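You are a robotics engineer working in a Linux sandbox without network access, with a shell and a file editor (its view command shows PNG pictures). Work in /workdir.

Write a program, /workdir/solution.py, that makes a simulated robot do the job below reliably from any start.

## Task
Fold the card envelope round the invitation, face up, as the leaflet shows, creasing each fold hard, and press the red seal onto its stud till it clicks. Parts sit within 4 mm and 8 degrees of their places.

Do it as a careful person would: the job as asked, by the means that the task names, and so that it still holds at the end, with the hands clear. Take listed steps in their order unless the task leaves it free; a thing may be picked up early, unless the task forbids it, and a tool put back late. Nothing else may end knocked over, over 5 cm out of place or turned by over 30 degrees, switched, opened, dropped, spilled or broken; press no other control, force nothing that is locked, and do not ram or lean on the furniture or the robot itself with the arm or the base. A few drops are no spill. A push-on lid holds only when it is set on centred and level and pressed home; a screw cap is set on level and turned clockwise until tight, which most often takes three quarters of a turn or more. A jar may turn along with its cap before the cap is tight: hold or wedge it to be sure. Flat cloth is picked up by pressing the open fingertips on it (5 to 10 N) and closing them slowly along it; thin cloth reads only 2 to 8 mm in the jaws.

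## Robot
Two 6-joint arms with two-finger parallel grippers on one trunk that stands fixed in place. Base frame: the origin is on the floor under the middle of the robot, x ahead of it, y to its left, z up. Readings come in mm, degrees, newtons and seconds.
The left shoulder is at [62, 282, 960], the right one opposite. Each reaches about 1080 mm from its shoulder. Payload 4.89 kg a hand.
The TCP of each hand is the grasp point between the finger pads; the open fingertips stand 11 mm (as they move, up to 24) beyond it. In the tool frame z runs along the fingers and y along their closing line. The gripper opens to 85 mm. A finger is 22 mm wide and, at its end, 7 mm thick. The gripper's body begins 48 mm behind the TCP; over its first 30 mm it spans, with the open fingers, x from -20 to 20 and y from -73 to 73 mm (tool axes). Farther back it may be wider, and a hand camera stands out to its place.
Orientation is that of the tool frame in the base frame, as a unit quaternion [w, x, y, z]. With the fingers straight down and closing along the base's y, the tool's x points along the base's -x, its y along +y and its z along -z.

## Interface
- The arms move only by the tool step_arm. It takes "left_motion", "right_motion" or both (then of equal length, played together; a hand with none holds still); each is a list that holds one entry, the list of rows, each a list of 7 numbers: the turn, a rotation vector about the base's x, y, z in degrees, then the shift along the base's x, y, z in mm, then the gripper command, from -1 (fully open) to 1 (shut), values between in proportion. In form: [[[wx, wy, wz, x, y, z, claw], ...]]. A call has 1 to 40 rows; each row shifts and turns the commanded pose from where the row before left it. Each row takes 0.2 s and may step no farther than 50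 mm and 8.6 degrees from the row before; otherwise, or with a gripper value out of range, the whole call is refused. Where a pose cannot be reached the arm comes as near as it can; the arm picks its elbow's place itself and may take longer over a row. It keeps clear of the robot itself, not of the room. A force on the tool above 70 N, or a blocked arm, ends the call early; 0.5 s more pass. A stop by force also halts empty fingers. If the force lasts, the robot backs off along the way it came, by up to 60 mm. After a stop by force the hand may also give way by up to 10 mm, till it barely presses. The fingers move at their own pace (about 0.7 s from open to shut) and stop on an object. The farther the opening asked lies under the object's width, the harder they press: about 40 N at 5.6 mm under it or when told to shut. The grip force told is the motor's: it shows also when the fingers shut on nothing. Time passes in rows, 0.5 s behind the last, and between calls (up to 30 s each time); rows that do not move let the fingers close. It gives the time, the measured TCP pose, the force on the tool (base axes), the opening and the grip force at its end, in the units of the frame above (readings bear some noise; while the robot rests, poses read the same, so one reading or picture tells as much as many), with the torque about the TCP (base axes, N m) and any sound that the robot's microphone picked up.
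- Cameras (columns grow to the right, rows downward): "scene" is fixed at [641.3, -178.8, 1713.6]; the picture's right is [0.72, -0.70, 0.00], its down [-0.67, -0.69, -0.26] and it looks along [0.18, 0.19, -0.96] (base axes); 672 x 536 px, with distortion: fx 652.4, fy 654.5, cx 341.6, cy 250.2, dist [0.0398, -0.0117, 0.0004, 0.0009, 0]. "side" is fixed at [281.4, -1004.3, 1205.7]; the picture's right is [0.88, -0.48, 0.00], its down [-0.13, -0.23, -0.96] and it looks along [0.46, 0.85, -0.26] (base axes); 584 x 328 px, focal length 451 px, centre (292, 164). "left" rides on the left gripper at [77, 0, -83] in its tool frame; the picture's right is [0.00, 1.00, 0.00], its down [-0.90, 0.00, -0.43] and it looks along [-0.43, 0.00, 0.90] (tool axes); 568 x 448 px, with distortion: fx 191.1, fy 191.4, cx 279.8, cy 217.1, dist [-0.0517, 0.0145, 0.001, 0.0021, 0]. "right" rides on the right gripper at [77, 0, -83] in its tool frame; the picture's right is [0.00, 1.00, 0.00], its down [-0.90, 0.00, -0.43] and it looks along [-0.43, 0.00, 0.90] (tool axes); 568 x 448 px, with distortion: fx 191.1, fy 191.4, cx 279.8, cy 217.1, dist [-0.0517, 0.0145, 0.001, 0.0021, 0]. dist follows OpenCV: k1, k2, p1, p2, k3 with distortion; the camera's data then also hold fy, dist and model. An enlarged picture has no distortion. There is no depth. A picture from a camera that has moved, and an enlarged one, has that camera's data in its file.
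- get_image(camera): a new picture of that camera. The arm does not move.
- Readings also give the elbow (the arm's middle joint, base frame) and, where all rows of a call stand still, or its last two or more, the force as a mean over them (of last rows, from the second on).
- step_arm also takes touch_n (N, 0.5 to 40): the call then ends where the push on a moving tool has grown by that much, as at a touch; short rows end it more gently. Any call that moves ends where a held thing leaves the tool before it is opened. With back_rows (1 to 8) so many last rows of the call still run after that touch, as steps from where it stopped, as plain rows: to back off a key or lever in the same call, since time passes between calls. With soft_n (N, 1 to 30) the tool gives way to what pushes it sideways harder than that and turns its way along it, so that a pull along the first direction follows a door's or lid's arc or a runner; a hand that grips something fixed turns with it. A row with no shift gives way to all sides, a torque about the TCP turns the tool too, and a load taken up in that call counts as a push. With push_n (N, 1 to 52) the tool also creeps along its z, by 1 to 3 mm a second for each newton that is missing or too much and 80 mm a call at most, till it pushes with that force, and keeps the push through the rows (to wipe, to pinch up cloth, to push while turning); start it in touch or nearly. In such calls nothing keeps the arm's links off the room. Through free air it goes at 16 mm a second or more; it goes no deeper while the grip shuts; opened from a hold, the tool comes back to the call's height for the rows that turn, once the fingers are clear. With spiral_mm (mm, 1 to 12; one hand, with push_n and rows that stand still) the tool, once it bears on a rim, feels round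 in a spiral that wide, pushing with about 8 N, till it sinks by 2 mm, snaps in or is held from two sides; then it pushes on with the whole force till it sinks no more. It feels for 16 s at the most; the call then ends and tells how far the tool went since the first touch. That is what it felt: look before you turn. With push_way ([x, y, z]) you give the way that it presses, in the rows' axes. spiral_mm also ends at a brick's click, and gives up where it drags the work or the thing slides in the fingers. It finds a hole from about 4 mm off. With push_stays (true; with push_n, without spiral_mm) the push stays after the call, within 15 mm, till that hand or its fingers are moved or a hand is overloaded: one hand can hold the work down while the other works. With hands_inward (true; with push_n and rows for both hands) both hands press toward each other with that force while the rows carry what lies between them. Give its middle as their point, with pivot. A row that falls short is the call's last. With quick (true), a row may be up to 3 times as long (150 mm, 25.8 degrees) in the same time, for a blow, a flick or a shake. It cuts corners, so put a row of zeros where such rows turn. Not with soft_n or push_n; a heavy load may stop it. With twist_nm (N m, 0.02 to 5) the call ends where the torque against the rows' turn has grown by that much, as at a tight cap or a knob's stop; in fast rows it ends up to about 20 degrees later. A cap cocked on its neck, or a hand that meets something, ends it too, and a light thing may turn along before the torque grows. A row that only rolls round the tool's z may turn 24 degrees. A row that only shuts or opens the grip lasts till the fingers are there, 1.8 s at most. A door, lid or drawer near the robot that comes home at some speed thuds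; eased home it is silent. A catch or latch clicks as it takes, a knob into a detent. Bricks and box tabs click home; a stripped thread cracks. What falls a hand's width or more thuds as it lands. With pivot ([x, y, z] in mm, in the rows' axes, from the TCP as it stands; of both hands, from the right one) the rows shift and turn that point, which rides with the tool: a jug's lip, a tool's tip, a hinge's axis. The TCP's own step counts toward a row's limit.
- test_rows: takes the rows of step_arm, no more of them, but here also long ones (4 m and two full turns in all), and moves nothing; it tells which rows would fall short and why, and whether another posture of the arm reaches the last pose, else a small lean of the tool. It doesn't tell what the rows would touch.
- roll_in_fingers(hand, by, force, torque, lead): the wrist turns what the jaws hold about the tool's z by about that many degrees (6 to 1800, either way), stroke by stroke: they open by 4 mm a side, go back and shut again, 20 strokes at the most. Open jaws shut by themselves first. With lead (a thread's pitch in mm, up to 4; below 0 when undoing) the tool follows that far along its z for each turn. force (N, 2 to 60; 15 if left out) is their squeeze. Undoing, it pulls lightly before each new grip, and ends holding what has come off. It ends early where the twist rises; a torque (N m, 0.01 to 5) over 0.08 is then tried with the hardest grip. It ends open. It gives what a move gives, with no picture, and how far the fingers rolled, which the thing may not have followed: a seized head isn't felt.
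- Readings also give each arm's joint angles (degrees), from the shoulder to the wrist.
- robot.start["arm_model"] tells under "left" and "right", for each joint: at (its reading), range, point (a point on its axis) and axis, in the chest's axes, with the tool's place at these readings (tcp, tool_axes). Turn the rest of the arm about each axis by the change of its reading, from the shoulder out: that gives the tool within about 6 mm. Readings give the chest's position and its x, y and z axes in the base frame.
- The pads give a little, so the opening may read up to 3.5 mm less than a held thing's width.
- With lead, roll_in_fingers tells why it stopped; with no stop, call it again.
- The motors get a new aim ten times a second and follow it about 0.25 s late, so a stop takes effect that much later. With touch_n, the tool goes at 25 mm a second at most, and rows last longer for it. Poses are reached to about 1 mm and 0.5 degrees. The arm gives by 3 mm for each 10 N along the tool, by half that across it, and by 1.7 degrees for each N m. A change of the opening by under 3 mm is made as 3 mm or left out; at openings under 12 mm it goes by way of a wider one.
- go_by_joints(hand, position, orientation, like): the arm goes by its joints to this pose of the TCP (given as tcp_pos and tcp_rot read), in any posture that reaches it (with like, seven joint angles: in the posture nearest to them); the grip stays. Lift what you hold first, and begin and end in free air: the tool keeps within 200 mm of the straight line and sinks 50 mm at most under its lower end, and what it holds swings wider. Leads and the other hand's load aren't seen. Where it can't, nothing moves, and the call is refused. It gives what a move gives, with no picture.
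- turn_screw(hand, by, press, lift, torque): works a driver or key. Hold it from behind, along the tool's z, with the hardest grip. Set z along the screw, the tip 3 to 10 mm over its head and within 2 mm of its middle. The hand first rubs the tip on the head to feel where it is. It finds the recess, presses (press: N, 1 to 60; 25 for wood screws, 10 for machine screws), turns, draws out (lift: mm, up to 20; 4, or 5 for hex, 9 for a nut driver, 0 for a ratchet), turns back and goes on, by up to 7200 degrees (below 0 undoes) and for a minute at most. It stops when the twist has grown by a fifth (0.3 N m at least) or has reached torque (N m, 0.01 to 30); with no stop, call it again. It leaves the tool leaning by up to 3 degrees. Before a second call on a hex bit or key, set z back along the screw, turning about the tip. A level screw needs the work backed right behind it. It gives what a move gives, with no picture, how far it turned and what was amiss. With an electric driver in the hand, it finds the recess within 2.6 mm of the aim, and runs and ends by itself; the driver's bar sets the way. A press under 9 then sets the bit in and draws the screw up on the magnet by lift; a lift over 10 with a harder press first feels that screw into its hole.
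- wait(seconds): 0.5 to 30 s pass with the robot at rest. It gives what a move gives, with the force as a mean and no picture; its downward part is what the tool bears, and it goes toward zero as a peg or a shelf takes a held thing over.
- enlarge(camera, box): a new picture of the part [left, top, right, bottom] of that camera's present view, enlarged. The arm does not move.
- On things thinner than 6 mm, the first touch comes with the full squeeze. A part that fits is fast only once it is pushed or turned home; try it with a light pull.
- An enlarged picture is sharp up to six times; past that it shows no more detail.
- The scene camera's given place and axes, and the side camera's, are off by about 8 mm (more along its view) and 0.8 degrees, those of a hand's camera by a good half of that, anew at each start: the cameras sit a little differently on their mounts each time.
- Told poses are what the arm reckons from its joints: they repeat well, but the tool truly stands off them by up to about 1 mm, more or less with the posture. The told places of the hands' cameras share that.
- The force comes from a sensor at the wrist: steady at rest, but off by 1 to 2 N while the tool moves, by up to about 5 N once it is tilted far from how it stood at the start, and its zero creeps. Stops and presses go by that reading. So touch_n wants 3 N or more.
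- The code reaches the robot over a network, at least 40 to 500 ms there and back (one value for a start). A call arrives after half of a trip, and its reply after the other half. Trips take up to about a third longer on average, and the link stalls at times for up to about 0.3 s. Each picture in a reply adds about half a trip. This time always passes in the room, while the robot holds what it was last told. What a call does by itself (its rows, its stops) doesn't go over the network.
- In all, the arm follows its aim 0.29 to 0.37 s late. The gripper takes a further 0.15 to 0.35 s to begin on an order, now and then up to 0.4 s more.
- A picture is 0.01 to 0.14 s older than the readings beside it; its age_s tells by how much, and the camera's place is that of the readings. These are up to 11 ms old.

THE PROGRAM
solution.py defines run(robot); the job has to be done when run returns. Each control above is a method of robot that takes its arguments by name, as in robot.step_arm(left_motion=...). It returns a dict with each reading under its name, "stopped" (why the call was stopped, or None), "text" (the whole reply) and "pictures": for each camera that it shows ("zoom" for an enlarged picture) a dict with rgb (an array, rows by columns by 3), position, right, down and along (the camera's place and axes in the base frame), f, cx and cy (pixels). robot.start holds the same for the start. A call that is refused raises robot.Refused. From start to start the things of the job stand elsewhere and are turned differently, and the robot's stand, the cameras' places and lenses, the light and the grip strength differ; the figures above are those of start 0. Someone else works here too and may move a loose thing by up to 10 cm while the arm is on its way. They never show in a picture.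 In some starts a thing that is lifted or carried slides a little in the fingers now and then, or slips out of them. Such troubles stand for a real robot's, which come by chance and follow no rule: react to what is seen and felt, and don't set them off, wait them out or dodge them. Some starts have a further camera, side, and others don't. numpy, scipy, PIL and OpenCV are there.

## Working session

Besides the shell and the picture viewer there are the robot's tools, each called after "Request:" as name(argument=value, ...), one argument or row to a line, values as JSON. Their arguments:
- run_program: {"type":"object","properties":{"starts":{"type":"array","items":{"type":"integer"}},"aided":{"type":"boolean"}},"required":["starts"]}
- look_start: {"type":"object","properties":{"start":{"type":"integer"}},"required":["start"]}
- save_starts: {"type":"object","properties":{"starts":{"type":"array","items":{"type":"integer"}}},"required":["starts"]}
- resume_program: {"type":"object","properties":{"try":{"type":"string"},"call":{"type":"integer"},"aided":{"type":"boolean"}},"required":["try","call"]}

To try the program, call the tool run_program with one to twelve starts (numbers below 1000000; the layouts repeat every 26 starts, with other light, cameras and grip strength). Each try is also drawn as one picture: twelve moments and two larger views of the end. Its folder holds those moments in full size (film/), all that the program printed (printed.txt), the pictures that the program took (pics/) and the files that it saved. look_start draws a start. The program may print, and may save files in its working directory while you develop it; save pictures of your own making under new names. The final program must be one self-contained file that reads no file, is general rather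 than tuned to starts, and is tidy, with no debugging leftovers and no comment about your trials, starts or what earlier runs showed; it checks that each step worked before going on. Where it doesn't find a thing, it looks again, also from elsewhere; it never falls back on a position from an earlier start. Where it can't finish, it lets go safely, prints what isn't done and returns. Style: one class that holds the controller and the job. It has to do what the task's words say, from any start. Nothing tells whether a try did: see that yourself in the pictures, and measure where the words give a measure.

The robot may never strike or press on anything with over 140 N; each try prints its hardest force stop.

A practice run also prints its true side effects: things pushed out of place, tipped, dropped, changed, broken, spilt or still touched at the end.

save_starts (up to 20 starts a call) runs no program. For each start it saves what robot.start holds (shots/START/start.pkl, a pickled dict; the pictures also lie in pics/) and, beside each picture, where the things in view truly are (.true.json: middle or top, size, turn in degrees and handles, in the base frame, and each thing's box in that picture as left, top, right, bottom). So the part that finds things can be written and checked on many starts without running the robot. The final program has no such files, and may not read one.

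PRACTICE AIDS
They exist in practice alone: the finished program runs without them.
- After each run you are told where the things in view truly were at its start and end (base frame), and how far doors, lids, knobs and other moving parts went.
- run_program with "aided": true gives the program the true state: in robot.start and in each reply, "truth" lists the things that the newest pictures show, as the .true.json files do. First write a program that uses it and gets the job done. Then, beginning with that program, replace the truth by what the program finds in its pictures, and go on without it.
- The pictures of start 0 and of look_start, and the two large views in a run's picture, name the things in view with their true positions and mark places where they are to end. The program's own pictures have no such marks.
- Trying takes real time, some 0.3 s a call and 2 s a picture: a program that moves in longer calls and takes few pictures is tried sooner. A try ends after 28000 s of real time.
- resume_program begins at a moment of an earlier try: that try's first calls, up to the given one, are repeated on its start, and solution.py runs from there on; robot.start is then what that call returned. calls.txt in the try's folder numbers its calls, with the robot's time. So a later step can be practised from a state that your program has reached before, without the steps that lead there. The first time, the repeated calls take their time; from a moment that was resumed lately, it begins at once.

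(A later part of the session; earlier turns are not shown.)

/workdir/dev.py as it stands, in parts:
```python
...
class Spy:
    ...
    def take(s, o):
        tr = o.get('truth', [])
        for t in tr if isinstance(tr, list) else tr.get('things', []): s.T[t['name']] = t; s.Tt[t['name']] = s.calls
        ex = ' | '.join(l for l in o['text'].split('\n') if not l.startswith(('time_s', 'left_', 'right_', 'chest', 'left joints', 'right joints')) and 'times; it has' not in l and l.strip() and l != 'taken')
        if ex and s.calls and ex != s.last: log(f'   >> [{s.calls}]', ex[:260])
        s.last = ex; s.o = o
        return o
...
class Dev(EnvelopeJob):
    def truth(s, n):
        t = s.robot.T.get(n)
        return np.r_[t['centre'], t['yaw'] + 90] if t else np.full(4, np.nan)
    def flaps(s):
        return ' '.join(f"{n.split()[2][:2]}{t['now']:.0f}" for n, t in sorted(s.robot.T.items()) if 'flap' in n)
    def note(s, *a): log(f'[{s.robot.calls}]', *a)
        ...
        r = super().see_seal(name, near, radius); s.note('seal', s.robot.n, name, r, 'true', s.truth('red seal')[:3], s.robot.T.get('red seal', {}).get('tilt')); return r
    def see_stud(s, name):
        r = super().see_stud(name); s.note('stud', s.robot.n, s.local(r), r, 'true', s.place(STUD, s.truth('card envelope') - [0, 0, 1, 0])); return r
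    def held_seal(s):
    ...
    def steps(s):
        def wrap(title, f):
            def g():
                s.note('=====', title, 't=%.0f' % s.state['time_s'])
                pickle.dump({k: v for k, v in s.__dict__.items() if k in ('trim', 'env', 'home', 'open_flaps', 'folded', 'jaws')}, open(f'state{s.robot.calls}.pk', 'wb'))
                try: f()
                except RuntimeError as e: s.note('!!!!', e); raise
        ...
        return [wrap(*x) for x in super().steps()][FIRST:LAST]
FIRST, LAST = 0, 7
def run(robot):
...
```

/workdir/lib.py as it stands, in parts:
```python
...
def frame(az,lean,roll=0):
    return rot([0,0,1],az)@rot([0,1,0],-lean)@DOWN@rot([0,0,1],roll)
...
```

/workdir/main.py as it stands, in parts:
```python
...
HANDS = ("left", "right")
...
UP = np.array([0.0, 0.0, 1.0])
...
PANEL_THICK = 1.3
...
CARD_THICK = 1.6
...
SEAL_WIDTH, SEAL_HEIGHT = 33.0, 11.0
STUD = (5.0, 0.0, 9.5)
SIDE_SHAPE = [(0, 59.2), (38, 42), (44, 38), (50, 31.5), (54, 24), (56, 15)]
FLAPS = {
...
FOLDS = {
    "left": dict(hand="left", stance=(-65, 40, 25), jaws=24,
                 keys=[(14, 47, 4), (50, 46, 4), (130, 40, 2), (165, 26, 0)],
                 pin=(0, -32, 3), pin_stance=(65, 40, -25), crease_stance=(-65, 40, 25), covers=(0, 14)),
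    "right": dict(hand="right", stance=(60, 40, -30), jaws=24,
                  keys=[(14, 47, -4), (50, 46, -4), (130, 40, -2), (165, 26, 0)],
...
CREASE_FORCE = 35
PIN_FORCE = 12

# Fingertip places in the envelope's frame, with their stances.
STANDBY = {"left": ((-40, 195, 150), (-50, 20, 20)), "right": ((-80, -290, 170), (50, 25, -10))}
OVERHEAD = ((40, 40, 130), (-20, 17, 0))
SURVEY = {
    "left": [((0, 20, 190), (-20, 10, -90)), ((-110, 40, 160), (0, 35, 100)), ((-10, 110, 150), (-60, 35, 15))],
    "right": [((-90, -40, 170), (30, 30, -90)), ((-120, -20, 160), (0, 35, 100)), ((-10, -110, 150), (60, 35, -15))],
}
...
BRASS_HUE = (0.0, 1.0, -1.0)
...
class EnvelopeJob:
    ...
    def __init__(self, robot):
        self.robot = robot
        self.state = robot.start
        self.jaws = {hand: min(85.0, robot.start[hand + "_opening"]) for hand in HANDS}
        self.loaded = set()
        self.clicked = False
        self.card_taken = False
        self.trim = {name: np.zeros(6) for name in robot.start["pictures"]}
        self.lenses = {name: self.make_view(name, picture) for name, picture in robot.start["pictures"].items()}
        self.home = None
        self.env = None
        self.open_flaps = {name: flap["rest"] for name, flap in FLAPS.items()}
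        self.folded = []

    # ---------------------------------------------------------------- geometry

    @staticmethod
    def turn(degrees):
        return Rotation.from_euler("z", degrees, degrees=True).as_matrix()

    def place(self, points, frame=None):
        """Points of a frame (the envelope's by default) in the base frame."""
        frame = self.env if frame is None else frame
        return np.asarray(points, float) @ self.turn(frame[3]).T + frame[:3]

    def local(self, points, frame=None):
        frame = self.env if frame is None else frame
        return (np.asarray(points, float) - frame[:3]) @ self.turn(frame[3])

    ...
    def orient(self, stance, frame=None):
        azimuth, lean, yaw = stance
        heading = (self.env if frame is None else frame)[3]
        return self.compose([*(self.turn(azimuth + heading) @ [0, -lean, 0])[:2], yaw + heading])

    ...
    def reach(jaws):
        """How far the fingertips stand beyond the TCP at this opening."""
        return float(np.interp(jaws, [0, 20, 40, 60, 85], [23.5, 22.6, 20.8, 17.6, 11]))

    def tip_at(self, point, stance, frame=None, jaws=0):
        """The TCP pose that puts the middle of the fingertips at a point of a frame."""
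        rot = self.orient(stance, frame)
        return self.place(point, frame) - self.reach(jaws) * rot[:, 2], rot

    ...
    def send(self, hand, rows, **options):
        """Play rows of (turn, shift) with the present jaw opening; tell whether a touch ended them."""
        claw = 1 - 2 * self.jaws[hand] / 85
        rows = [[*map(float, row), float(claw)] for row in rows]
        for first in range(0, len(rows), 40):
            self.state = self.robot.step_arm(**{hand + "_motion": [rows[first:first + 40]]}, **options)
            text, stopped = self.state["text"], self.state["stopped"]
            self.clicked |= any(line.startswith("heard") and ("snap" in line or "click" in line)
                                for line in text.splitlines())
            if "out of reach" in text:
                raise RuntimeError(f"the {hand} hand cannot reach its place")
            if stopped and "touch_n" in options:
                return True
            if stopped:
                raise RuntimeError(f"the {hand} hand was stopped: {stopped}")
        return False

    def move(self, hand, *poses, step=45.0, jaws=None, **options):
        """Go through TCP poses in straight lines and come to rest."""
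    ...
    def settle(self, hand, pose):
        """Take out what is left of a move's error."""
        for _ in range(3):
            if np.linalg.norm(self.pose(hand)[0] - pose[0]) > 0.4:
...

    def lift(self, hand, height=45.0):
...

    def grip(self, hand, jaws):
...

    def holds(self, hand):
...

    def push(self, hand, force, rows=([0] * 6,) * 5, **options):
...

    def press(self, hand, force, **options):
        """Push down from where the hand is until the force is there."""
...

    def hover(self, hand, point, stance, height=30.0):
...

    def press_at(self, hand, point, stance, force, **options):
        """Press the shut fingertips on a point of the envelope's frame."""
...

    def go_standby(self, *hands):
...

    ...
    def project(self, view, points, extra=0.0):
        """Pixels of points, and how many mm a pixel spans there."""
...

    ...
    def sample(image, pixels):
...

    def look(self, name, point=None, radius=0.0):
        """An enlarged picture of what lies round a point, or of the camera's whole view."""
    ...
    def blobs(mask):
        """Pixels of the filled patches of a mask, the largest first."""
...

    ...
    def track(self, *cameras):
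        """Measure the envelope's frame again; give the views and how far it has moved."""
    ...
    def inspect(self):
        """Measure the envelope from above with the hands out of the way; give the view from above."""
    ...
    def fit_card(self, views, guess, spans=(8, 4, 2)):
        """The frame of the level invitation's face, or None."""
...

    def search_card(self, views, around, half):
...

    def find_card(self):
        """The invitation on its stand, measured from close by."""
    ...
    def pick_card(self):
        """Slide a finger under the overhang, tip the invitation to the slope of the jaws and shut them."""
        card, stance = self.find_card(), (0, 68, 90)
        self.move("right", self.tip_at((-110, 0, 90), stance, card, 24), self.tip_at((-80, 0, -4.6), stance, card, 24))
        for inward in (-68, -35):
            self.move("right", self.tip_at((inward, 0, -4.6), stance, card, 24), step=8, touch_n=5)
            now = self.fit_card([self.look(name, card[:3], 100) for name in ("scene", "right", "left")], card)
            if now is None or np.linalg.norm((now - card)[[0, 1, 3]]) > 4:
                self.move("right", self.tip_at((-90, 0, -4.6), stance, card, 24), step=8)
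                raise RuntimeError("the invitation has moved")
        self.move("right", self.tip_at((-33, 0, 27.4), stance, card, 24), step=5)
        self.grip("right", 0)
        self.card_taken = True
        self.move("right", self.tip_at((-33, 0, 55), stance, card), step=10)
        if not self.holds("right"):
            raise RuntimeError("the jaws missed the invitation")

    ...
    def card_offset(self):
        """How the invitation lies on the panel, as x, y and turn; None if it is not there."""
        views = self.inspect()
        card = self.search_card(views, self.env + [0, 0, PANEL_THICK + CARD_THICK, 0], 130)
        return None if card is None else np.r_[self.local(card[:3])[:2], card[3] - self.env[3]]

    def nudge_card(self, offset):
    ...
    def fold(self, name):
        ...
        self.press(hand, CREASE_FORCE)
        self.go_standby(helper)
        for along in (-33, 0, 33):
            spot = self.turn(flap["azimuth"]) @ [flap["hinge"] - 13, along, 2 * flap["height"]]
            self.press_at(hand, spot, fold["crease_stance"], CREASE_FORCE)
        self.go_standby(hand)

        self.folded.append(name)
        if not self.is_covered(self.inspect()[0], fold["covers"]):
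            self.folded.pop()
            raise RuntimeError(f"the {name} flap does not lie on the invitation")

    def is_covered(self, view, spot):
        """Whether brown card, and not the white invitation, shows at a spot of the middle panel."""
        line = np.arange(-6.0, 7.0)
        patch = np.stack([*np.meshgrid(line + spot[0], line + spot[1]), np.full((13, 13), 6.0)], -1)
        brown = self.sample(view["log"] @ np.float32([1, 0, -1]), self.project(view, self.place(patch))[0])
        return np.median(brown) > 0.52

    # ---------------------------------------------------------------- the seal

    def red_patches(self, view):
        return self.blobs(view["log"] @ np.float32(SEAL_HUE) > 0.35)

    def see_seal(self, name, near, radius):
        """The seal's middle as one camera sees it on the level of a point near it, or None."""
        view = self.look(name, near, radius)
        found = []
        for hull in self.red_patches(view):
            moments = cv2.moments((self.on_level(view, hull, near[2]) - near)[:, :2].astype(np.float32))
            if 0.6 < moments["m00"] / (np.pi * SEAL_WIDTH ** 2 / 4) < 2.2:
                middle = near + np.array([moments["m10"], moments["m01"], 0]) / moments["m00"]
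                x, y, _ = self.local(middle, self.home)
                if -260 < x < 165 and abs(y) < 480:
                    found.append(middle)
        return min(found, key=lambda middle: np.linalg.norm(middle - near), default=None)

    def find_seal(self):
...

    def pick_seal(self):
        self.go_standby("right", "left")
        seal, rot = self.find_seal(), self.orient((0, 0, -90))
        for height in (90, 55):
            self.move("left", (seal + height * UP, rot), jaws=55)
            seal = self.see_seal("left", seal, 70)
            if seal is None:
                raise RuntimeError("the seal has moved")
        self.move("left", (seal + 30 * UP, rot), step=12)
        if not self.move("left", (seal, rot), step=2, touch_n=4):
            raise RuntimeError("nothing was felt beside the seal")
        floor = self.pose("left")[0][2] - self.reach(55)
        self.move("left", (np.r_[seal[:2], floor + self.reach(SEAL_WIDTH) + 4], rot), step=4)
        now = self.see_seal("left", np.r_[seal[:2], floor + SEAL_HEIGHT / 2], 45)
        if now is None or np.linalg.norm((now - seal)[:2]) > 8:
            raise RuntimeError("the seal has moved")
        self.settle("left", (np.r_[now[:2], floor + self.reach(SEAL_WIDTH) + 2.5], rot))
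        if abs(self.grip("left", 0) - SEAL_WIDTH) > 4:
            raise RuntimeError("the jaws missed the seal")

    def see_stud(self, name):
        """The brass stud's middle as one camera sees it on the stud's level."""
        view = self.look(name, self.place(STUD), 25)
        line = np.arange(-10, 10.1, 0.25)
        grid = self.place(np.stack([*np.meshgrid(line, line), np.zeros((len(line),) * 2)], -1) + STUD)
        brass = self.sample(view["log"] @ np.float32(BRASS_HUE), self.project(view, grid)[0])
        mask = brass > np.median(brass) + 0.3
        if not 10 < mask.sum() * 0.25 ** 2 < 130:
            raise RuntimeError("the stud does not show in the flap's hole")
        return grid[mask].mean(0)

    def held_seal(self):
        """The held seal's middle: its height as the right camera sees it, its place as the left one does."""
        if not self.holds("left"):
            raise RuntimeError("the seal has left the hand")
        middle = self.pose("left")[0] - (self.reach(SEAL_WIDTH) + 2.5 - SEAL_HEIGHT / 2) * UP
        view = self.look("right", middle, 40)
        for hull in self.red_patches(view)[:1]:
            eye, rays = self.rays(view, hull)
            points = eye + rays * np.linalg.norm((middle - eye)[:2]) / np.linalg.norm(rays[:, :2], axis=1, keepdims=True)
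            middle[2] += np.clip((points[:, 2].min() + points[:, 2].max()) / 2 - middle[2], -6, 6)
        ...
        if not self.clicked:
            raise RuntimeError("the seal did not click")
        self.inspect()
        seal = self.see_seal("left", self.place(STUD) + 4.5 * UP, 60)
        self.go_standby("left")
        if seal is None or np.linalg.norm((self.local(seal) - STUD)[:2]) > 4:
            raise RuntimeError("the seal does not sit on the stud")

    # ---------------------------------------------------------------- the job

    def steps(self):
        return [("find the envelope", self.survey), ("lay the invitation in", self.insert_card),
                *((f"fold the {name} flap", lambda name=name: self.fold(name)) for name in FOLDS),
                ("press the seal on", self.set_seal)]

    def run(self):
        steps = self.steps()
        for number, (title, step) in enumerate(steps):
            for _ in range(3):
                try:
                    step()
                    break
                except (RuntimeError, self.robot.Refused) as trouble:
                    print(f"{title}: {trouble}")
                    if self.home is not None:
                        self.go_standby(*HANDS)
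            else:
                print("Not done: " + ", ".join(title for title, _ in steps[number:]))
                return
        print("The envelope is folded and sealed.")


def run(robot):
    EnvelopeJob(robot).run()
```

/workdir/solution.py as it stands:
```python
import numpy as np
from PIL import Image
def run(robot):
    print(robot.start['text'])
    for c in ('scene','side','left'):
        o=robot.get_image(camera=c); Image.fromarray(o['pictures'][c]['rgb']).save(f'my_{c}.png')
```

View /workdir/view/a.png

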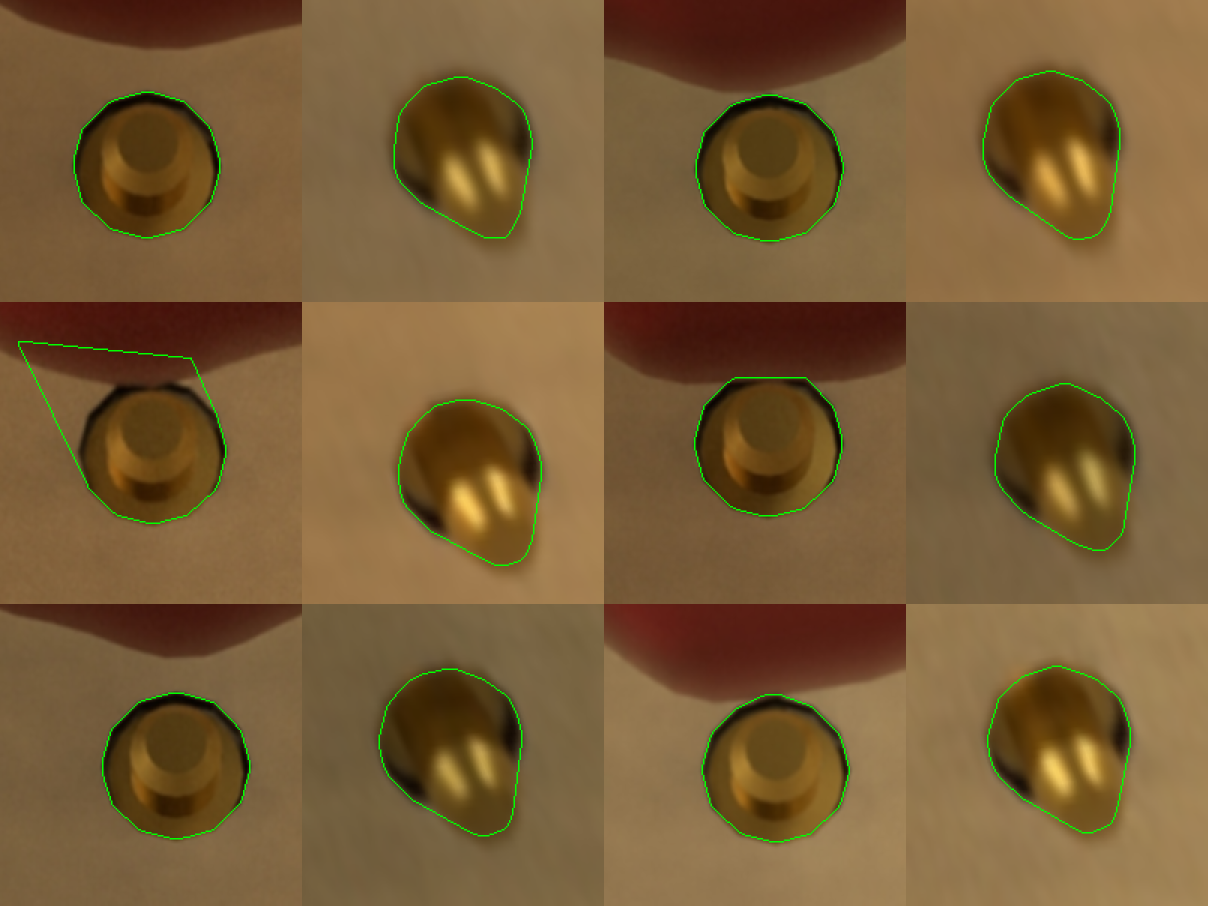

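```bash
cd /workdir; cp main.py main_v1.py; python3 - <<'E'
s=open('main.py').read()
def rep(a,b,n=1):
    global s
    assert s.count(a)==n,(s.count(a),a); s=s.replace(a,b)
rep('STUD = (5.0, 0.0, 9.5)\n','''SEAL_HANG = 18.4
STUD = (5.0, 0.0, 8.0)
''')
rep('''PIN_FORCE = 12
''','''PIN_FORCE = 12
SNAP_FORCE = 50
ATTEMPTS = 4

# Where the seal feels for the stud: first well aside, on the stud's top, then from the aim outward.
SEAL_PROBES = [(4.0, 0.0)] + sorted(((1.7 * i, 1.7 * k) for i in range(-1, 2) for k in range(-2, 3)),
                                    key=lambda offset: np.hypot(1.2 * offset[0], offset[1]))
''')
rep('''            if stopped and "touch_n" in options:
''','''            if stopped and "touch_n" in options and "as was asked" in stopped:
''')
rep('''        card, stance = self.find_card(), (0, 68, 90)
''','''        card, stance = self.find_card(), (0, 57, 90)
''')
rep('''        self.move("right", self.tip_at((-110, 0, 90), stance, card, 24), self.tip_at((-80, 0, -4.6), stance, card, 24))
        for inward in (-68, -35):
            self.move("right", self.tip_at((inward, 0, -4.6), stance, card, 24), step=8, touch_n=5)
            now = self.fit_card([self.look(name, card[:3], 100) for name in ("scene", "right", "left")], card)
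            if now is None or np.linalg.norm((now - card)[[0, 1, 3]]) > 4:
                self.move("right", self.tip_at((-90, 0, -4.6), stance, card, 24), step=8)
                raise RuntimeError("the invitation has moved")
        self.move("right", self.tip_at((-33, 0, 27.4), stance, card, 24), step=5)
        self.grip("right", 0)
        self.card_taken = True
        self.move("right", self.tip_at((-33, 0, 55), stance, card), step=10)
''','''        before = self.tip_at((-85, 0, -3), stance, card, 24)
        self.move("right", self.tip_at((-110, 0, 90), stance, card, 24), before)
        for inward in (-68, -35):
            self.move("right", self.tip_at((inward, 0, -3), stance, card, 24), step=8, touch_n=8)
            now = self.fit_card([self.look(name, card[:3], 100) for name in ("scene", "right", "left")], card)
            if now is None or np.linalg.norm((now - card)[[0, 1, 3]]) > 4:
                self.move("right", before, step=8)
                raise RuntimeError("the invitation has moved")
        stance = (0, 65, 90)
        self.move("right", self.tip_at((-31, 0, 30.6), stance, card, 24), step=5)
        self.grip("right", 0)
        self.card_taken = True
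        self.move("right", self.tip_at((-31, 0, 55), stance, card), step=10)
''')
a=s.index('    def pick_seal(self):'); b=s.index('    # ---------------------------------------------------------------- the job')
s=s[:a]+'''    def pick_seal(self):
        """Look at the seal from straight above, feel for what it lies on and take it by its rim."""
        self.go_standby("right", "left")
        seal, rot = self.find_seal(), self.orient((0, 0, -90))
        for height in (90, 55):
            self.move("left", (seal + height * UP - self.lenses["left"]["eye"][0] * rot[:, 0], rot), jaws=55)
            seal = self.see_seal("left", seal, 70)
            if seal is None:
                raise RuntimeError("the seal has moved")
        self.move("left", (seal + 55 * UP, rot), (seal + 35 * UP, rot), step=15)
        if not self.move("left", (seal, rot), step=2, touch_n=4):
            raise RuntimeError("nothing was felt beside the seal")
        seal[2] = self.pose("left")[0][2] - self.reach(55) + SEAL_HEIGHT / 2
        self.move("left", (seal + (SEAL_HANG + 1.5) * UP, rot), step=4)
        now = self.see_seal("left", seal, 45)
        if now is None or np.linalg.norm(now - seal) > 6:
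            raise RuntimeError("the seal has moved")
        self.settle("left", (now + SEAL_HANG * UP, rot))
        if abs(self.grip("left", 0) - SEAL_WIDTH) > 4:
            raise RuntimeError("the jaws missed the seal")

    def see_stud(self):
        """The middle of the top flap's hole, which shows brass and a dark gap, seen from the left hand."""
        view = self.look("left", self.place(STUD), 25)
        line = np.arange(-10, 10.1, 0.2)
        grid = self.place(np.stack([*np.meshgrid(line, line), np.zeros((len(line),) * 2)], -1) + STUD)
        colour = self.sample(view["log"], self.project(view, grid)[0])
        colour -= np.median(colour, (0, 1))
        brass = colour @ BRASS_HUE > 0.3
        if 10 < brass.sum() * 0.2 ** 2 < 130:
            close = np.linalg.norm(grid - grid[brass].mean(0), axis=-1) < 6
            hole = np.zeros(brass.shape, np.uint8)
            for hull in self.blobs(close & (brass | (colour[..., 0] < -0.4)))[:1]:
                return grid[cv2.fillConvexPoly(hole, np.int32(hull), 1) > 0].mean(0)
        raise RuntimeError("the stud does not show in the flap's hole")

    def held_seal(self):
        """The held seal's middle: its height from its lower edge in the right camera, its place from the left."""
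        if not self.holds("left"):
            raise RuntimeError("the seal has left the hand")
        middle = self.pose("left")[0] - SEAL_HANG * UP
        view = self.look("right", middle, 40)
        for hull in self.red_patches(view)[:1]:
            eye, rays = self.rays(view, hull)
            to_rim = np.linalg.norm((middle - eye)[:2]) - 0.45 * SEAL_WIDTH
            bottom = eye[2] + to_rim * (rays[:, 2] / np.linalg.norm(rays[:, :2], axis=1)).min()
            middle[2] += np.clip(bottom + SEAL_HEIGHT / 2 - middle[2], -6, 6)
        middle = self.see_seal("left", middle, 45)
        if middle is None:
            raise RuntimeError("the seal is not in the hand")
        return middle

    def feel_stud(self, aim, rot):
        """Set the seal down lightly round the aim until it sinks lower, as the stud enters its socket."""
        def probe(offset):
            pose = (aim + self.turn(self.env[3]) @ [*offset, 0], rot)
            if "left" in self.loaded:
                self.lift("left", 7)
            self.move("left", pose, step=5)
            self.settle("left", pose)
            self.press("left", 6)
            if not self.holds("left"):
                raise RuntimeError("the seal has left the hand")
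            return self.pose("left")[0][2]

        heights = []
        for offset in SEAL_PROBES:
            heights.append(probe(offset))
            if self.clicked or heights[-1] < max(heights) - 0.55:
                return
            if heights[-1] > min(heights) + 0.55:
                probe(SEAL_PROBES[int(np.argmin(heights))])
                return
        raise RuntimeError("the seal does not find the stud")

    def set_seal(self):
        """Hold the top flap down, bring the seal onto the stud and press it until it clicks."""
        if not self.holds("left"):
            self.pick_seal()
        stance = (0, 0, -90)
        rot, position = self.orient(stance), self.pose("left")[0]
        beside = self.place(np.add(STUD, (0, 70, 60)))
        self.move("left", (np.r_[position[:2], beside[2]], rot), (beside, rot), step=20)
        pin, pin_stance = (48, -46, 8), (75, 55, -15)
        self.hover("right", pin, pin_stance, 60)
        self.track("left", "right", "scene")
        self.press_at("right", pin, pin_stance, PIN_FORCE, push_stays=True)
        self.track("left", "right", "scene")
        rot = self.orient(stance)
        self.move("left", (self.place(np.add(STUD, (0, 4, 65))), rot), step=20)
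        stud = self.see_stud()
        self.clicked = False
        self.feel_stud(self.pose("left")[0] + stud - self.held_seal() + (SEAL_HEIGHT / 2 + 6) * UP, rot)
        for force in (15, 22, 28):
            if not self.clicked:
                self.press("left", force)
        self.push("left", 2)
        self.grip("left", 50)
        if not self.clicked:
            self.press_at("left", self.local(stud) + SEAL_HEIGHT * UP, stance, SNAP_FORCE)
        self.go_standby("left", "right")
        if not self.clicked:
            raise RuntimeError("the seal did not click")

    def finish(self):
        """Slide the envelope back to where it lay, see that the seal sits on it and draw the hands back."""
        for _ in range(3):
            self.inspect()
            shift, twist = self.home[:3] - self.env[:3], self.home[3] - self.env[3]
            if np.linalg.norm(shift) < 3 and abs(twist) < 4:
                break
            self.press_at("left", np.add(STUD, SEAL_HEIGHT * UP), (0, 0, -90), 8)
            count = int(max(np.linalg.norm(shift) / 2, abs(twist))) + 1
            self.push("left", 8, [np.r_[0, 0, twist, shift] / count] * count + [[0] * 6] * 2)
        self.inspect()
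        seal = self.see_seal("left", self.place(STUD) + 6 * UP, 60)
        if seal is None or np.linalg.norm((self.local(seal) - STUD)[:2]) > 4:
            raise RuntimeError("the seal does not sit on the stud")
        self.go_standby("left")

'''+s[b:]
a=s.index('    def steps(self):'); b=s.index('def run(robot):')
s=s[:a]+'''    def steps(self):
        return [("find the envelope", self.survey), ("lay the invitation in", self.insert_card),
                *((f"fold the {name} flap", lambda name=name: self.fold(name)) for name in FOLDS),
                ("press the seal on", self.set_seal), ("check the sealed envelope", self.finish)]

    def attempt(self, title, action):
        try:
            action()
            return True
        except (RuntimeError, self.robot.Refused) as trouble:
            print(f"{title}: {trouble}")
            return False

    def clear_hands(self):
        for hand in HANDS if self.home is not None else ():
            self.attempt("draw back", lambda: self.go_standby(hand))

    def let_go(self, hand):
        """Lower what a hand holds until it touches, and leave it there."""
        position, rot = self.pose(hand)
        self.move(hand, (np.r_[position[:2], self.home[2]], rot), step=4, touch_n=4)
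        self.grip(hand, 50)
        self.lift(hand, 80)

    def run(self):
        steps = self.steps()
        for number, (title, step) in enumerate(steps):
            for _ in range(ATTEMPTS):
                if self.attempt(title, step):
                    break
                self.clear_hands()
            else:
                for hand in filter(self.holds, HANDS):
                    self.attempt("let go", lambda: self.let_go(hand))
                print("Not done: " + ", ".join(title for title, _ in steps[number:]))
                return
        print("The envelope is folded and sealed.")


'''+s[b:]
# relative colour test
rep('''        self.folded = []

''','''        self.folded = []
        self.least_brown = None

''')
rep('''        if not self.is_covered(self.inspect()[0], fold["covers"]):
''','''        if self.brownness(self.inspect()[0], fold["covers"]) < self.least_brown:
''')
a=s.index('    def is_covered('); b=s.index('    # ---------------------------------------------------------------- the seal')
s=s[:a]+'''    def brownness(self, view, spot):
        """What tells the brown envelope from the white invitation, at a spot of the envelope's frame."""
        line = np.arange(-6.0, 7.0)
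        patch = np.stack([*np.meshgrid(line + spot[0], line + spot[1]), np.full((13, 13), 6.0)], -1)
        return np.median(self.sample(view["log"] @ np.float32([1, 0, -1]), self.project(view, self.place(patch))[0]))

'''+s[b:]
rep('''        card = self.search_card(views, self.env + [0, 0, PANEL_THICK + CARD_THICK, 0], 130)
''','''        card = self.search_card(views, self.env + [0, 0, PANEL_THICK + CARD_THICK, 0], 130)
        self.least_brown = (self.brownness(views[0], (42, 0)) + self.brownness(views[0], (85, 0))) / 2
''')
open('main.py','w').write(s)

d=open('dev.py').read()
a=d.index('    def is_covered'); b=d.index('    def see_seal')
d=d[:a]+'''    def brownness(s, view, spot):
        r = super().brownness(view, spot)
        s.note('brown %.2f' % r, spot, s.flaps(), 'card', s.truth('thick invitation') - s.truth('card envelope'), 'drift', s.env - s.home)
        return r
'''+d[b:]
d=d.replace("def see_stud(s, name):\n        r = super().see_stud(name)","def see_stud(s):\n        r = super().see_stud()")
d=d.replace("'folded', 'jaws')","'folded', 'jaws', 'least_brown')").replace("FIRST, LAST = 0, 7","FIRST, LAST = 0, 8")
d=d.replace("l.strip() and l != 'taken'","l.strip() and l != 'taken' and not l.startswith(('hardest', 'stops so'))")
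open('dev.py','w').write(d)
E
cat main.py dev.py > solution.py; python3 -c "import solution; print(solution.SEAL_PROBES)"; grep -h "stopped in" runs/023*/log.txt | sed 's/.*hand): //' | cut -c1-70 | sort | uniq -c
```

```text
[(4.0, 0.0), (0.0, 0.0), (0.0, -1.7), (0.0, 1.7), (-1.7, 0.0), (1.7, 0.0), (-1.7, -1.7), (-1.7, 1.7), (1.7, -1.7), (1.7, 1.7), (0.0, -3.4), (0.0, 3.4), (-1.7, -3.4), (-1.7, 3.4), (1.7, -3.4), (1.7, 3.4)]
      1 the arm was blocked (forearm on something outside); the commanded pose
     14 the force on the tool changed by as much as was asked; the commanded p
```

Request:
run_program(
  starts=[24,5,6,7,8,9,10,11],
  aided=true,
)

```text
start 24: the program ran to its end; ended at 541 s after 323 calls; force stops 0; side effects: none; picture: runs/025_start24/film.png
truly, at the start (base frame, mm): card envelope middle [815.0, 80.0, 751.0], turned -86.0 degrees; thick invitation middle [834.0, -165.0, 789.0], turned -86.0 degrees; red seal middle [759.0, 351.0, 753.0], turned 37.0 degrees; card envelope left flap middle [809.0, 162.0, 759.0], turned to 19.9 degrees (shut 180.0, open 0.0); card envelope long flap middle [709.0, 72.0, 761.0], turned to 13.6 degrees (shut 180.0, open 0.0); envelope board middle [797.0, 78.0, 764.0], turned -86.0 degrees
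truly, at the end (base frame, mm): card envelope middle [815.0, 80.0, 751.0], turned -88.0 degrees; thick invitation middle [815.0, 80.0, 752.0], turned -87.0 degrees; red seal middle [820.0, 81.0, 764.0], turned 41.0 degrees; card envelope left flap middle [814.0, 115.0, 754.0], turned to 179.7 degrees (shut 180.0, open 0.0); card envelope long flap middle [795.0, 80.0, 756.0], turned to 180.1 degrees (shut 180.0, open 0.0); card envelope top flap middle [840.0, 81.0, 758.0], turned to 179.7 degrees (shut 180.0, open 0.0); envelope board middle [797.0, 79.0, 764.0], turned -86.0 degrees; card envelope right flap middle [816.0, 46.0, 754.0], turned to 179.7 degrees (shut 180.0, open 0.0); yellow t-shirt middle [979.0, -474.0, 772.0], its own corners (two of the hem, then the upper outer ends) [[974.0, -394.0, 741.0], [983.0, -466.0, 741.0], [881.0, -523.0, 741.0], [1056.0, -419.0, 741.0]], the middle of its top edge [957.0, -557.0, 745.0], 20% lying open
truly, parts that move: card envelope left flap turns from 180 (shut) to 0 (open) degrees: 19.9 at the start, 19.6 to 180.1 on the way, 179.7 at the end; card envelope long flap turns from 180 (shut) to 0 (open) degrees: 13.6 at the start, 13.6 to 180.1 on the way, 180.1 at the end; card envelope top flap turns from 180 (shut) to 0 (open) degrees: 14.6 at the start, 14.6 to 180.1 on the way, 179.7 at the end; card envelope right flap turns from 180 (shut) to 0 (open) degrees: 19.9 at the start, 19.2 to 180.1 on the way, 179.7 at the end
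The envelope is folded and sealed.

start 5: the program ran to its end; ended at 514 s after 293 calls; force stops 0; side effects: none; picture: runs/025_start5/film.png
truly, at the start (base frame, mm): card envelope middle [819.0, 46.0, 751.0], turned -90.0 degrees; thick invitation middle [823.0, -199.0, 789.0], turned -90.0 degrees; red seal middle [756.0, 318.0, 753.0], turned -126.0 degrees; card envelope left flap middle [819.0, 129.0, 759.0], turned to 19.9 degrees (shut 180.0, open 0.0); card envelope long flap middle [714.0, 46.0, 761.0], turned to 13.6 degrees (shut 180.0, open 0.0); envelope board middle [801.0, 46.0, 764.0], turned -90.0 degrees; card envelope right flap middle [820.0, -36.0, 759.0], turned to 19.9 degrees (shut 180.0, open 0.0); card envelope top flap middle [920.0, 46.0, 761.0], turned to 14.6 degrees (shut 180.0, open 0.0)
truly, at the end (base frame, mm): card envelope middle [821.0, 47.0, 751.0], turned -90.0 degrees; thick invitation middle [822.0, 45.0, 752.0], turned -90.0 degrees; red seal middle [826.0, 47.0, 764.0], turned -126.0 degrees; card envelope left flap middle [821.0, 82.0, 754.0], turned to 179.7 degrees (shut 180.0, open 0.0); card envelope long flap middle [801.0, 47.0, 756.0], turned to 180.1 degrees (shut 180.0, open 0.0); card envelope top flap middle [846.0, 47.0, 758.0], turned to 179.7 degrees (shut 180.0, open 0.0); envelope board middle [802.0, 46.0, 764.0], turned -90.0 degrees; card envelope right flap middle [821.0, 13.0, 754.0], turned to 179.7 degrees (shut 180.0, open 0.0); yellow t-shirt middle [979.0, -474.0, 772.0], its own corners (two of the hem, then the upper outer ends) [[974.0, -394.0, 741.0], [983.0, -466.0, 741.0], [881.0, -523.0, 741.0], [1056.0, -419.0, 741.0]], the middle of its top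 edge [957.0, -557.0, 745.0], 20% lying open; envelope leaflet middle [1109.0, -31.0, 873.0], turned -93.0 degrees
truly, parts that move: card envelope left flap turns from 180 (shut) to 0 (open) degrees: 19.9 at the start, 19.9 to 180.1 on the way, 179.7 at the end; card envelope long flap turns from 180 (shut) to 0 (open) degrees: 13.6 at the start, 13.6 to 180.1 on the way, 180.1 at the end; card envelope right flap turns from 180 (shut) to 0 (open) degrees: 19.9 at the start, 19.5 to 180.1 on the way, 179.7 at the end; card envelope top flap turns from 180 (shut) to 0 (open) degrees: 14.6 at the start, 14.6 to 180.1 on the way, 179.7 at the end
The envelope is folded and sealed.

start 6: the program ran to its end; ended at 491 s after 291 calls; force stops 0; side effects: none; picture: runs/025_start6/film.png
truly, at the start (base frame, mm): card envelope middle [820.0, 51.0, 751.0], turned -92.0 degrees; thick invitation middle [814.0, -194.0, 789.0], turned -92.0 degrees; red seal middle [820.0, 362.0, 753.0], turned 146.0 degrees; card envelope left flap middle [822.0, 134.0, 759.0], turned to 19.9 degrees (shut 180.0, open 0.0); card envelope long flap middle [714.0, 54.0, 761.0], turned to 13.6 degrees (shut 180.0, open 0.0); card envelope right flap middle [817.0, -31.0, 759.0], turned to 19.9 degrees (shut 180.0, open 0.0); envelope board middle [802.0, 52.0, 764.0], turned -92.0 degrees
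truly, at the end (base frame, mm): card envelope middle [820.0, 52.0, 751.0], turned -92.0 degrees; thick invitation middle [820.0, 51.0, 752.0], turned -92.0 degrees; red seal middle [825.0, 51.0, 764.0], turned 146.0 degrees; card envelope left flap middle [821.0, 86.0, 754.0], turned to 179.7 degrees (shut 180.0, open 0.0); card envelope long flap middle [801.0, 52.0, 756.0], turned to 180.1 degrees (shut 180.0, open 0.0); card envelope top flap middle [845.0, 50.0, 758.0], turned to 179.7 degrees (shut 180.0, open 0.0); envelope board middle [802.0, 52.0, 764.0], turned -92.0 degrees; card envelope right flap middle [819.0, 17.0, 754.0], turned to 179.7 degrees (shut 180.0, open 0.0); yellow t-shirt middle [979.0, -474.0, 772.0], its own corners (two of the hem, then the upper outer ends) [[974.0, -394.0, 741.0], [983.0, -466.0, 741.0], [881.0, -523.0, 741.0], [1056.0, -419.0, 741.0]], the middle of its top edge [957.0, -557.0, 745.0], 20% lying open; envelope leaflet middle [1111.0, -49.0, 873.0], turned -89.0 degrees
truly, parts that move: card envelope left flap turns from 180 (shut) to 0 (open) degrees: 19.9 at the start, 19.9 to 180.1 on the way, 179.7 at the end; card envelope long flap turns from 180 (shut) to 0 (open) degrees: 13.6 at the start, 13.6 to 180.1 on the way, 180.1 at the end; card envelope right flap turns from 180 (shut) to 0 (open) degrees: 19.9 at the start, 19.9 to 180.1 on the way, 179.7 at the end; card envelope top flap turns from 180 (shut) to 0 (open) degrees: 14.6 at the start, 14.6 to 180.1 on the way, 179.7 at the end
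The envelope is folded and sealed.

start 7: the program ran to its end; ended at 579 s after 288 calls; force stops 0; side effects: none; picture: runs/025_start7/film.png
truly, at the start (base frame, mm): card envelope middle [809.0, 19.0, 751.0], turned -90.0 degrees; thick invitation middle [811.0, -226.0, 789.0], turned -90.0 degrees; red seal middle [755.0, 253.0, 753.0], turned 163.0 degrees; card envelope long flap middle [703.0, 19.0, 761.0], turned to 13.6 degrees (shut 180.0, open 0.0); card envelope left flap middle [808.0, 102.0, 759.0], turned to 19.9 degrees (shut 180.0, open 0.0); envelope board middle [791.0, 19.0, 764.0], turned -90.0 degrees; card envelope right flap middle [809.0, -63.0, 759.0], turned to 19.9 degrees (shut 180.0, open 0.0); card envelope top flap middle [909.0, 19.0, 761.0], turned to 14.6 degrees (shut 180.0, open 0.0)
truly, at the end (base frame, mm): card envelope middle [810.0, 20.0, 751.0], turned -90.0 degrees; thick invitation middle [809.0, 20.0, 752.0], turned -90.0 degrees; red seal middle [815.0, 20.0, 764.0], turned 166.0 degrees; card envelope left flap middle [810.0, 55.0, 754.0], turned to 179.7 degrees (shut 180.0, open 0.0); card envelope long flap middle [790.0, 20.0, 756.0], turned to 180.1 degrees (shut 180.0, open 0.0); card envelope top flap middle [835.0, 20.0, 758.0], turned to 179.7 degrees (shut 180.0, open 0.0); envelope board middle [791.0, 19.0, 764.0], turned -90.0 degrees; card envelope right flap middle [810.0, -14.0, 754.0], turned to 179.7 degrees (shut 180.0, open 0.0); yellow t-shirt middle [979.0, -474.0, 772.0], its own corners (two of the hem, then the upper outer ends) [[974.0, -394.0, 741.0], [983.0, -466.0, 741.0], [881.0, -523.0, 741.0], [1056.0, -419.0, 741.0]], the middle of its top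 edge [957.0, -557.0, 745.0], 20% lying open; envelope leaflet middle [1140.0, 78.0, 873.0], turned -89.0 degrees
truly, parts that move: card envelope long flap turns from 180 (shut) to 0 (open) degrees: 13.6 at the start, 13.6 to 180.1 on the way, 180.1 at the end; card envelope left flap turns from 180 (shut) to 0 (open) degrees: 19.9 at the start, 19.6 to 180.1 on the way, 179.7 at the end; card envelope right flap turns from 180 (shut) to 0 (open) degrees: 19.9 at the start, 19.7 to 180.1 on the way, 179.7 at the end; card envelope top flap turns from 180 (shut) to 0 (open) degrees: 14.6 at the start, 14.6 to 180.1 on the way, 179.7 at the end
The envelope is folded and sealed.

start 8: the program ran to its end; ended at 475 s after 308 calls; force stops 0; side effects: none; picture: runs/025_start8/film.png
truly, at the start (base frame, mm): card envelope middle [817.0, 74.0, 751.0], turned -90.0 degrees; thick invitation middle [821.0, -171.0, 789.0], turned -90.0 degrees; red seal middle [775.0, 328.0, 753.0], turned -19.0 degrees; card envelope left flap middle [816.0, 156.0, 759.0], turned to 19.9 degrees (shut 180.0, open 0.0); card envelope long flap middle [712.0, 73.0, 761.0], turned to 13.6 degrees (shut 180.0, open 0.0)
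truly, at the end (base frame, mm): card envelope middle [819.0, 74.0, 751.0], turned -85.0 degrees; thick invitation middle [819.0, 75.0, 752.0], turned -87.0 degrees; red seal middle [824.0, 75.0, 764.0], turned -27.0 degrees; card envelope left flap middle [816.0, 109.0, 754.0], turned to 179.7 degrees (shut 180.0, open 0.0); card envelope long flap middle [799.0, 72.0, 756.0], turned to 180.1 degrees (shut 180.0, open 0.0); card envelope top flap middle [844.0, 76.0, 758.0], turned to 179.7 degrees (shut 180.0, open 0.0); envelope board middle [800.0, 74.0, 764.0], turned -90.0 degrees; card envelope right flap middle [822.0, 40.0, 754.0], turned to 179.7 degrees (shut 180.0, open 0.0); yellow t-shirt middle [979.0, -473.0, 772.0], its own corners (two of the hem, then the upper outer ends) [[975.0, -394.0, 741.0], [983.0, -466.0, 741.0], [881.0, -522.0, 741.0], [1056.0, -418.0, 741.0]], the middle of its top edge [957.0, -557.0, 745.0], 20% lying open; envelope leaflet middle [1115.0, 81.0, 873.0], turned -84.0 degrees
truly, parts that move: card envelope left flap turns from 180 (shut) to 0 (open) degrees: 19.9 at the start, 19.7 to 180.1 on the way, 179.7 at the end; card envelope long flap turns from 180 (shut) to 0 (open) degrees: 13.6 at the start, 13.6 to 180.1 on the way, 180.1 at the end; card envelope top flap turns from 180 (shut) to 0 (open) degrees: 14.6 at the start, 14.6 to 180.1 on the way, 179.7 at the end; card envelope right flap turns from 180 (shut) to 0 (open) degrees: 19.9 at the start, 19.9 to 180.1 on the way, 179.7 at the end
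The envelope is folded and sealed.

start 9: the program ran to its end; ended at 461 s after 304 calls; force stops 0; side effects: none; picture: runs/025_start9/film.png
truly, at the start (base frame, mm): card envelope middle [809.0, 25.0, 751.0], turned -89.0 degrees; thick invitation middle [815.0, -220.0, 789.0], turned -89.0 degrees; red seal middle [785.0, 215.0, 753.0], turned 59.0 degrees; card envelope right flap middle [810.0, -58.0, 759.0], turned to 19.9 degrees (shut 180.0, open 0.0); card envelope long flap middle [703.0, 23.0, 761.0], turned to 13.6 degrees (shut 180.0, open 0.0); card envelope left flap middle [807.0, 107.0, 759.0], turned to 19.9 degrees (shut 180.0, open 0.0); envelope board middle [791.0, 24.0, 764.0], turned -89.0 degrees
truly, at the end (base frame, mm): card envelope middle [811.0, 25.0, 751.0], turned -88.0 degrees; thick invitation middle [813.0, 24.0, 752.0], turned -89.0 degrees; red seal middle [816.0, 25.0, 764.0], turned 64.0 degrees; card envelope left flap middle [810.0, 59.0, 754.0], turned to 179.7 degrees (shut 180.0, open 0.0); card envelope long flap middle [791.0, 24.0, 756.0], turned to 180.1 degrees (shut 180.0, open 0.0); card envelope top flap middle [836.0, 25.0, 758.0], turned to 179.7 degrees (shut 180.0, open 0.0); envelope board middle [791.0, 24.0, 764.0], turned -89.0 degrees; card envelope right flap middle [812.0, -10.0, 754.0], turned to 179.7 degrees (shut 180.0, open 0.0); yellow t-shirt middle [979.0, -474.0, 772.0], its own corners (two of the hem, then the upper outer ends) [[974.0, -394.0, 741.0], [983.0, -466.0, 741.0], [881.0, -523.0, 741.0], [1056.0, -419.0, 741.0]], the middle of its top edge [957.0, -557.0, 745.0], 20% lying open; envelope leaflet middle [1152.0, 64.0, 873.0], turned -80.0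 degrees
truly, parts that move: card envelope right flap turns from 180 (shut) to 0 (open) degrees: 19.9 at the start, 19.9 to 180.1 on the way, 179.7 at the end; card envelope long flap turns from 180 (shut) to 0 (open) degrees: 13.6 at the start, 13.5 to 180.1 on the way, 180.1 at the end; card envelope left flap turns from 180 (shut) to 0 (open) degrees: 19.9 at the start, 19.9 to 180.1 on the way, 179.7 at the end; card envelope top flap turns from 180 (shut) to 0 (open) degrees: 14.6 at the start, 14.6 to 180.1 on the way, 179.7 at the end
press the seal on: the seal has moved
The envelope is folded and sealed.

start 10: the program ran to its end; ended at 443 s after 286 calls; force stops 0; side effects: none; picture: runs/025_start10/film.png
truly, at the start (base frame, mm): card envelope middle [813.0, 20.0, 751.0], turned -90.0 degrees; thick invitation middle [815.0, -225.0, 789.0], turned -90.0 degrees; red seal middle [836.0, 226.0, 753.0], turned 171.0 degrees; card envelope left flap middle [813.0, 102.0, 759.0], turned to 19.9 degrees (shut 180.0, open 0.0); card envelope long flap middle [708.0, 20.0, 761.0], turned to 13.6 degrees (shut 180.0, open 0.0); envelope board middle [795.0, 20.0, 764.0], turned -90.0 degrees; card envelope right flap middle [813.0, -63.0, 759.0], turned to 19.9 degrees (shut 180.0, open 0.0); card envelope top flap middle [914.0, 19.0, 761.0], turned to 14.6 degrees (shut 180.0, open 0.0)
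truly, at the end (base frame, mm): card envelope middle [815.0, 21.0, 751.0], turned -90.0 degrees; thick invitation middle [814.0, 20.0, 752.0], turned -91.0 degrees; red seal middle [820.0, 21.0, 764.0], turned 171.0 degrees; card envelope left flap middle [814.0, 56.0, 754.0], turned to 179.7 degrees (shut 180.0, open 0.0); card envelope long flap middle [795.0, 21.0, 756.0], turned to 180.1 degrees (shut 180.0, open 0.0); card envelope top flap middle [840.0, 21.0, 758.0], turned to 179.7 degrees (shut 180.0, open 0.0); envelope board middle [795.0, 20.0, 764.0], turned -90.0 degrees; card envelope right flap middle [814.0, -13.0, 754.0], turned to 179.7 degrees (shut 180.0, open 0.0); yellow t-shirt middle [979.0, -474.0, 772.0], its own corners (two of the hem, then the upper outer ends) [[974.0, -394.0, 741.0], [983.0, -466.0, 741.0], [881.0, -523.0, 741.0], [1056.0, -419.0, 741.0]], the middle of its top edge [957.0, -557.0, 745.0], 20% lying open
truly, parts that move: card envelope left flap turns from 180 (shut) to 0 (open) degrees: 19.9 at the start, 19.9 to 180.1 on the way, 179.7 at the end; card envelope long flap turns from 180 (shut) to 0 (open) degrees: 13.6 at the start, 13.5 to 180.1 on the way, 180.1 at the end; card envelope right flap turns from 180 (shut) to 0 (open) degrees: 19.9 at the start, 19.8 to 180.1 on the way, 179.7 at the end; card envelope top flap turns from 180 (shut) to 0 (open) degrees: 14.6 at the start, 14.6 to 180.1 on the way, 179.7 at the end
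The envelope is folded and sealed.

start 11: the program ran to its end; ended at 482 s after 307 calls; force stops 0; side effects: none; picture: runs/025_start11/film.png
truly, at the start (base frame, mm): card envelope middle [815.0, 35.0, 751.0], turned -90.0 degrees; thick invitation middle [818.0, -210.0, 789.0], turned -90.0 degrees; red seal middle [779.0, 350.0, 753.0], turned 28.0 degrees; card envelope long flap middle [710.0, 35.0, 761.0], turned to 13.6 degrees (shut 180.0, open 0.0); card envelope right flap middle [815.0, -47.0, 759.0], turned to 19.9 degrees (shut 180.0, open 0.0); card envelope left flap middle [815.0, 118.0, 759.0], turned to 19.9 degrees (shut 180.0, open 0.0); envelope board middle [797.0, 35.0, 764.0], turned -90.0 degrees; card envelope top flap middle [916.0, 35.0, 761.0], turned to 14.6 degrees (shut 180.0, open 0.0)
truly, at the end (base frame, mm): card envelope middle [818.0, 35.0, 751.0], turned -92.0 degrees; thick invitation middle [818.0, 35.0, 752.0], turned -91.0 degrees; red seal middle [823.0, 35.0, 764.0], turned 30.0 degrees; card envelope left flap middle [819.0, 70.0, 754.0], turned to 179.7 degrees (shut 180.0, open 0.0); card envelope long flap middle [798.0, 36.0, 756.0], turned to 180.1 degrees (shut 180.0, open 0.0); card envelope top flap middle [842.0, 34.0, 758.0], turned to 179.7 degrees (shut 180.0, open 0.0); envelope board middle [798.0, 35.0, 764.0], turned -90.0 degrees; card envelope right flap middle [816.0, 0.0, 754.0], turned to 179.7 degrees (shut 180.0, open 0.0); yellow t-shirt middle [979.0, -474.0, 772.0], its own corners (two of the hem, then the upper outer ends) [[974.0, -394.0, 741.0], [983.0, -466.0, 741.0], [881.0, -523.0, 741.0], [1056.0, -419.0, 741.0]], the middle of its top edge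 [957.0, -557.0, 745.0], 20% lying open
truly, parts that move: card envelope long flap turns from 180 (shut) to 0 (open) degrees: 13.6 at the start, 13.6 to 180.1 on the way, 180.1 at the end; card envelope right flap turns from 180 (shut) to 0 (open) degrees: 19.9 at the start, 14.4 to 180.1 on the way, 179.7 at the end; card envelope left flap turns from 180 (shut) to 0 (open) degrees: 19.9 at the start, 19.9 to 180.1 on the way, 179.7 at the end; card envelope top flap turns from 180 (shut) to 0 (open) degrees: 14.6 at the start, 14.6 to 180.1 on the way, 179.7 at the end
The envelope is folded and sealed.
```

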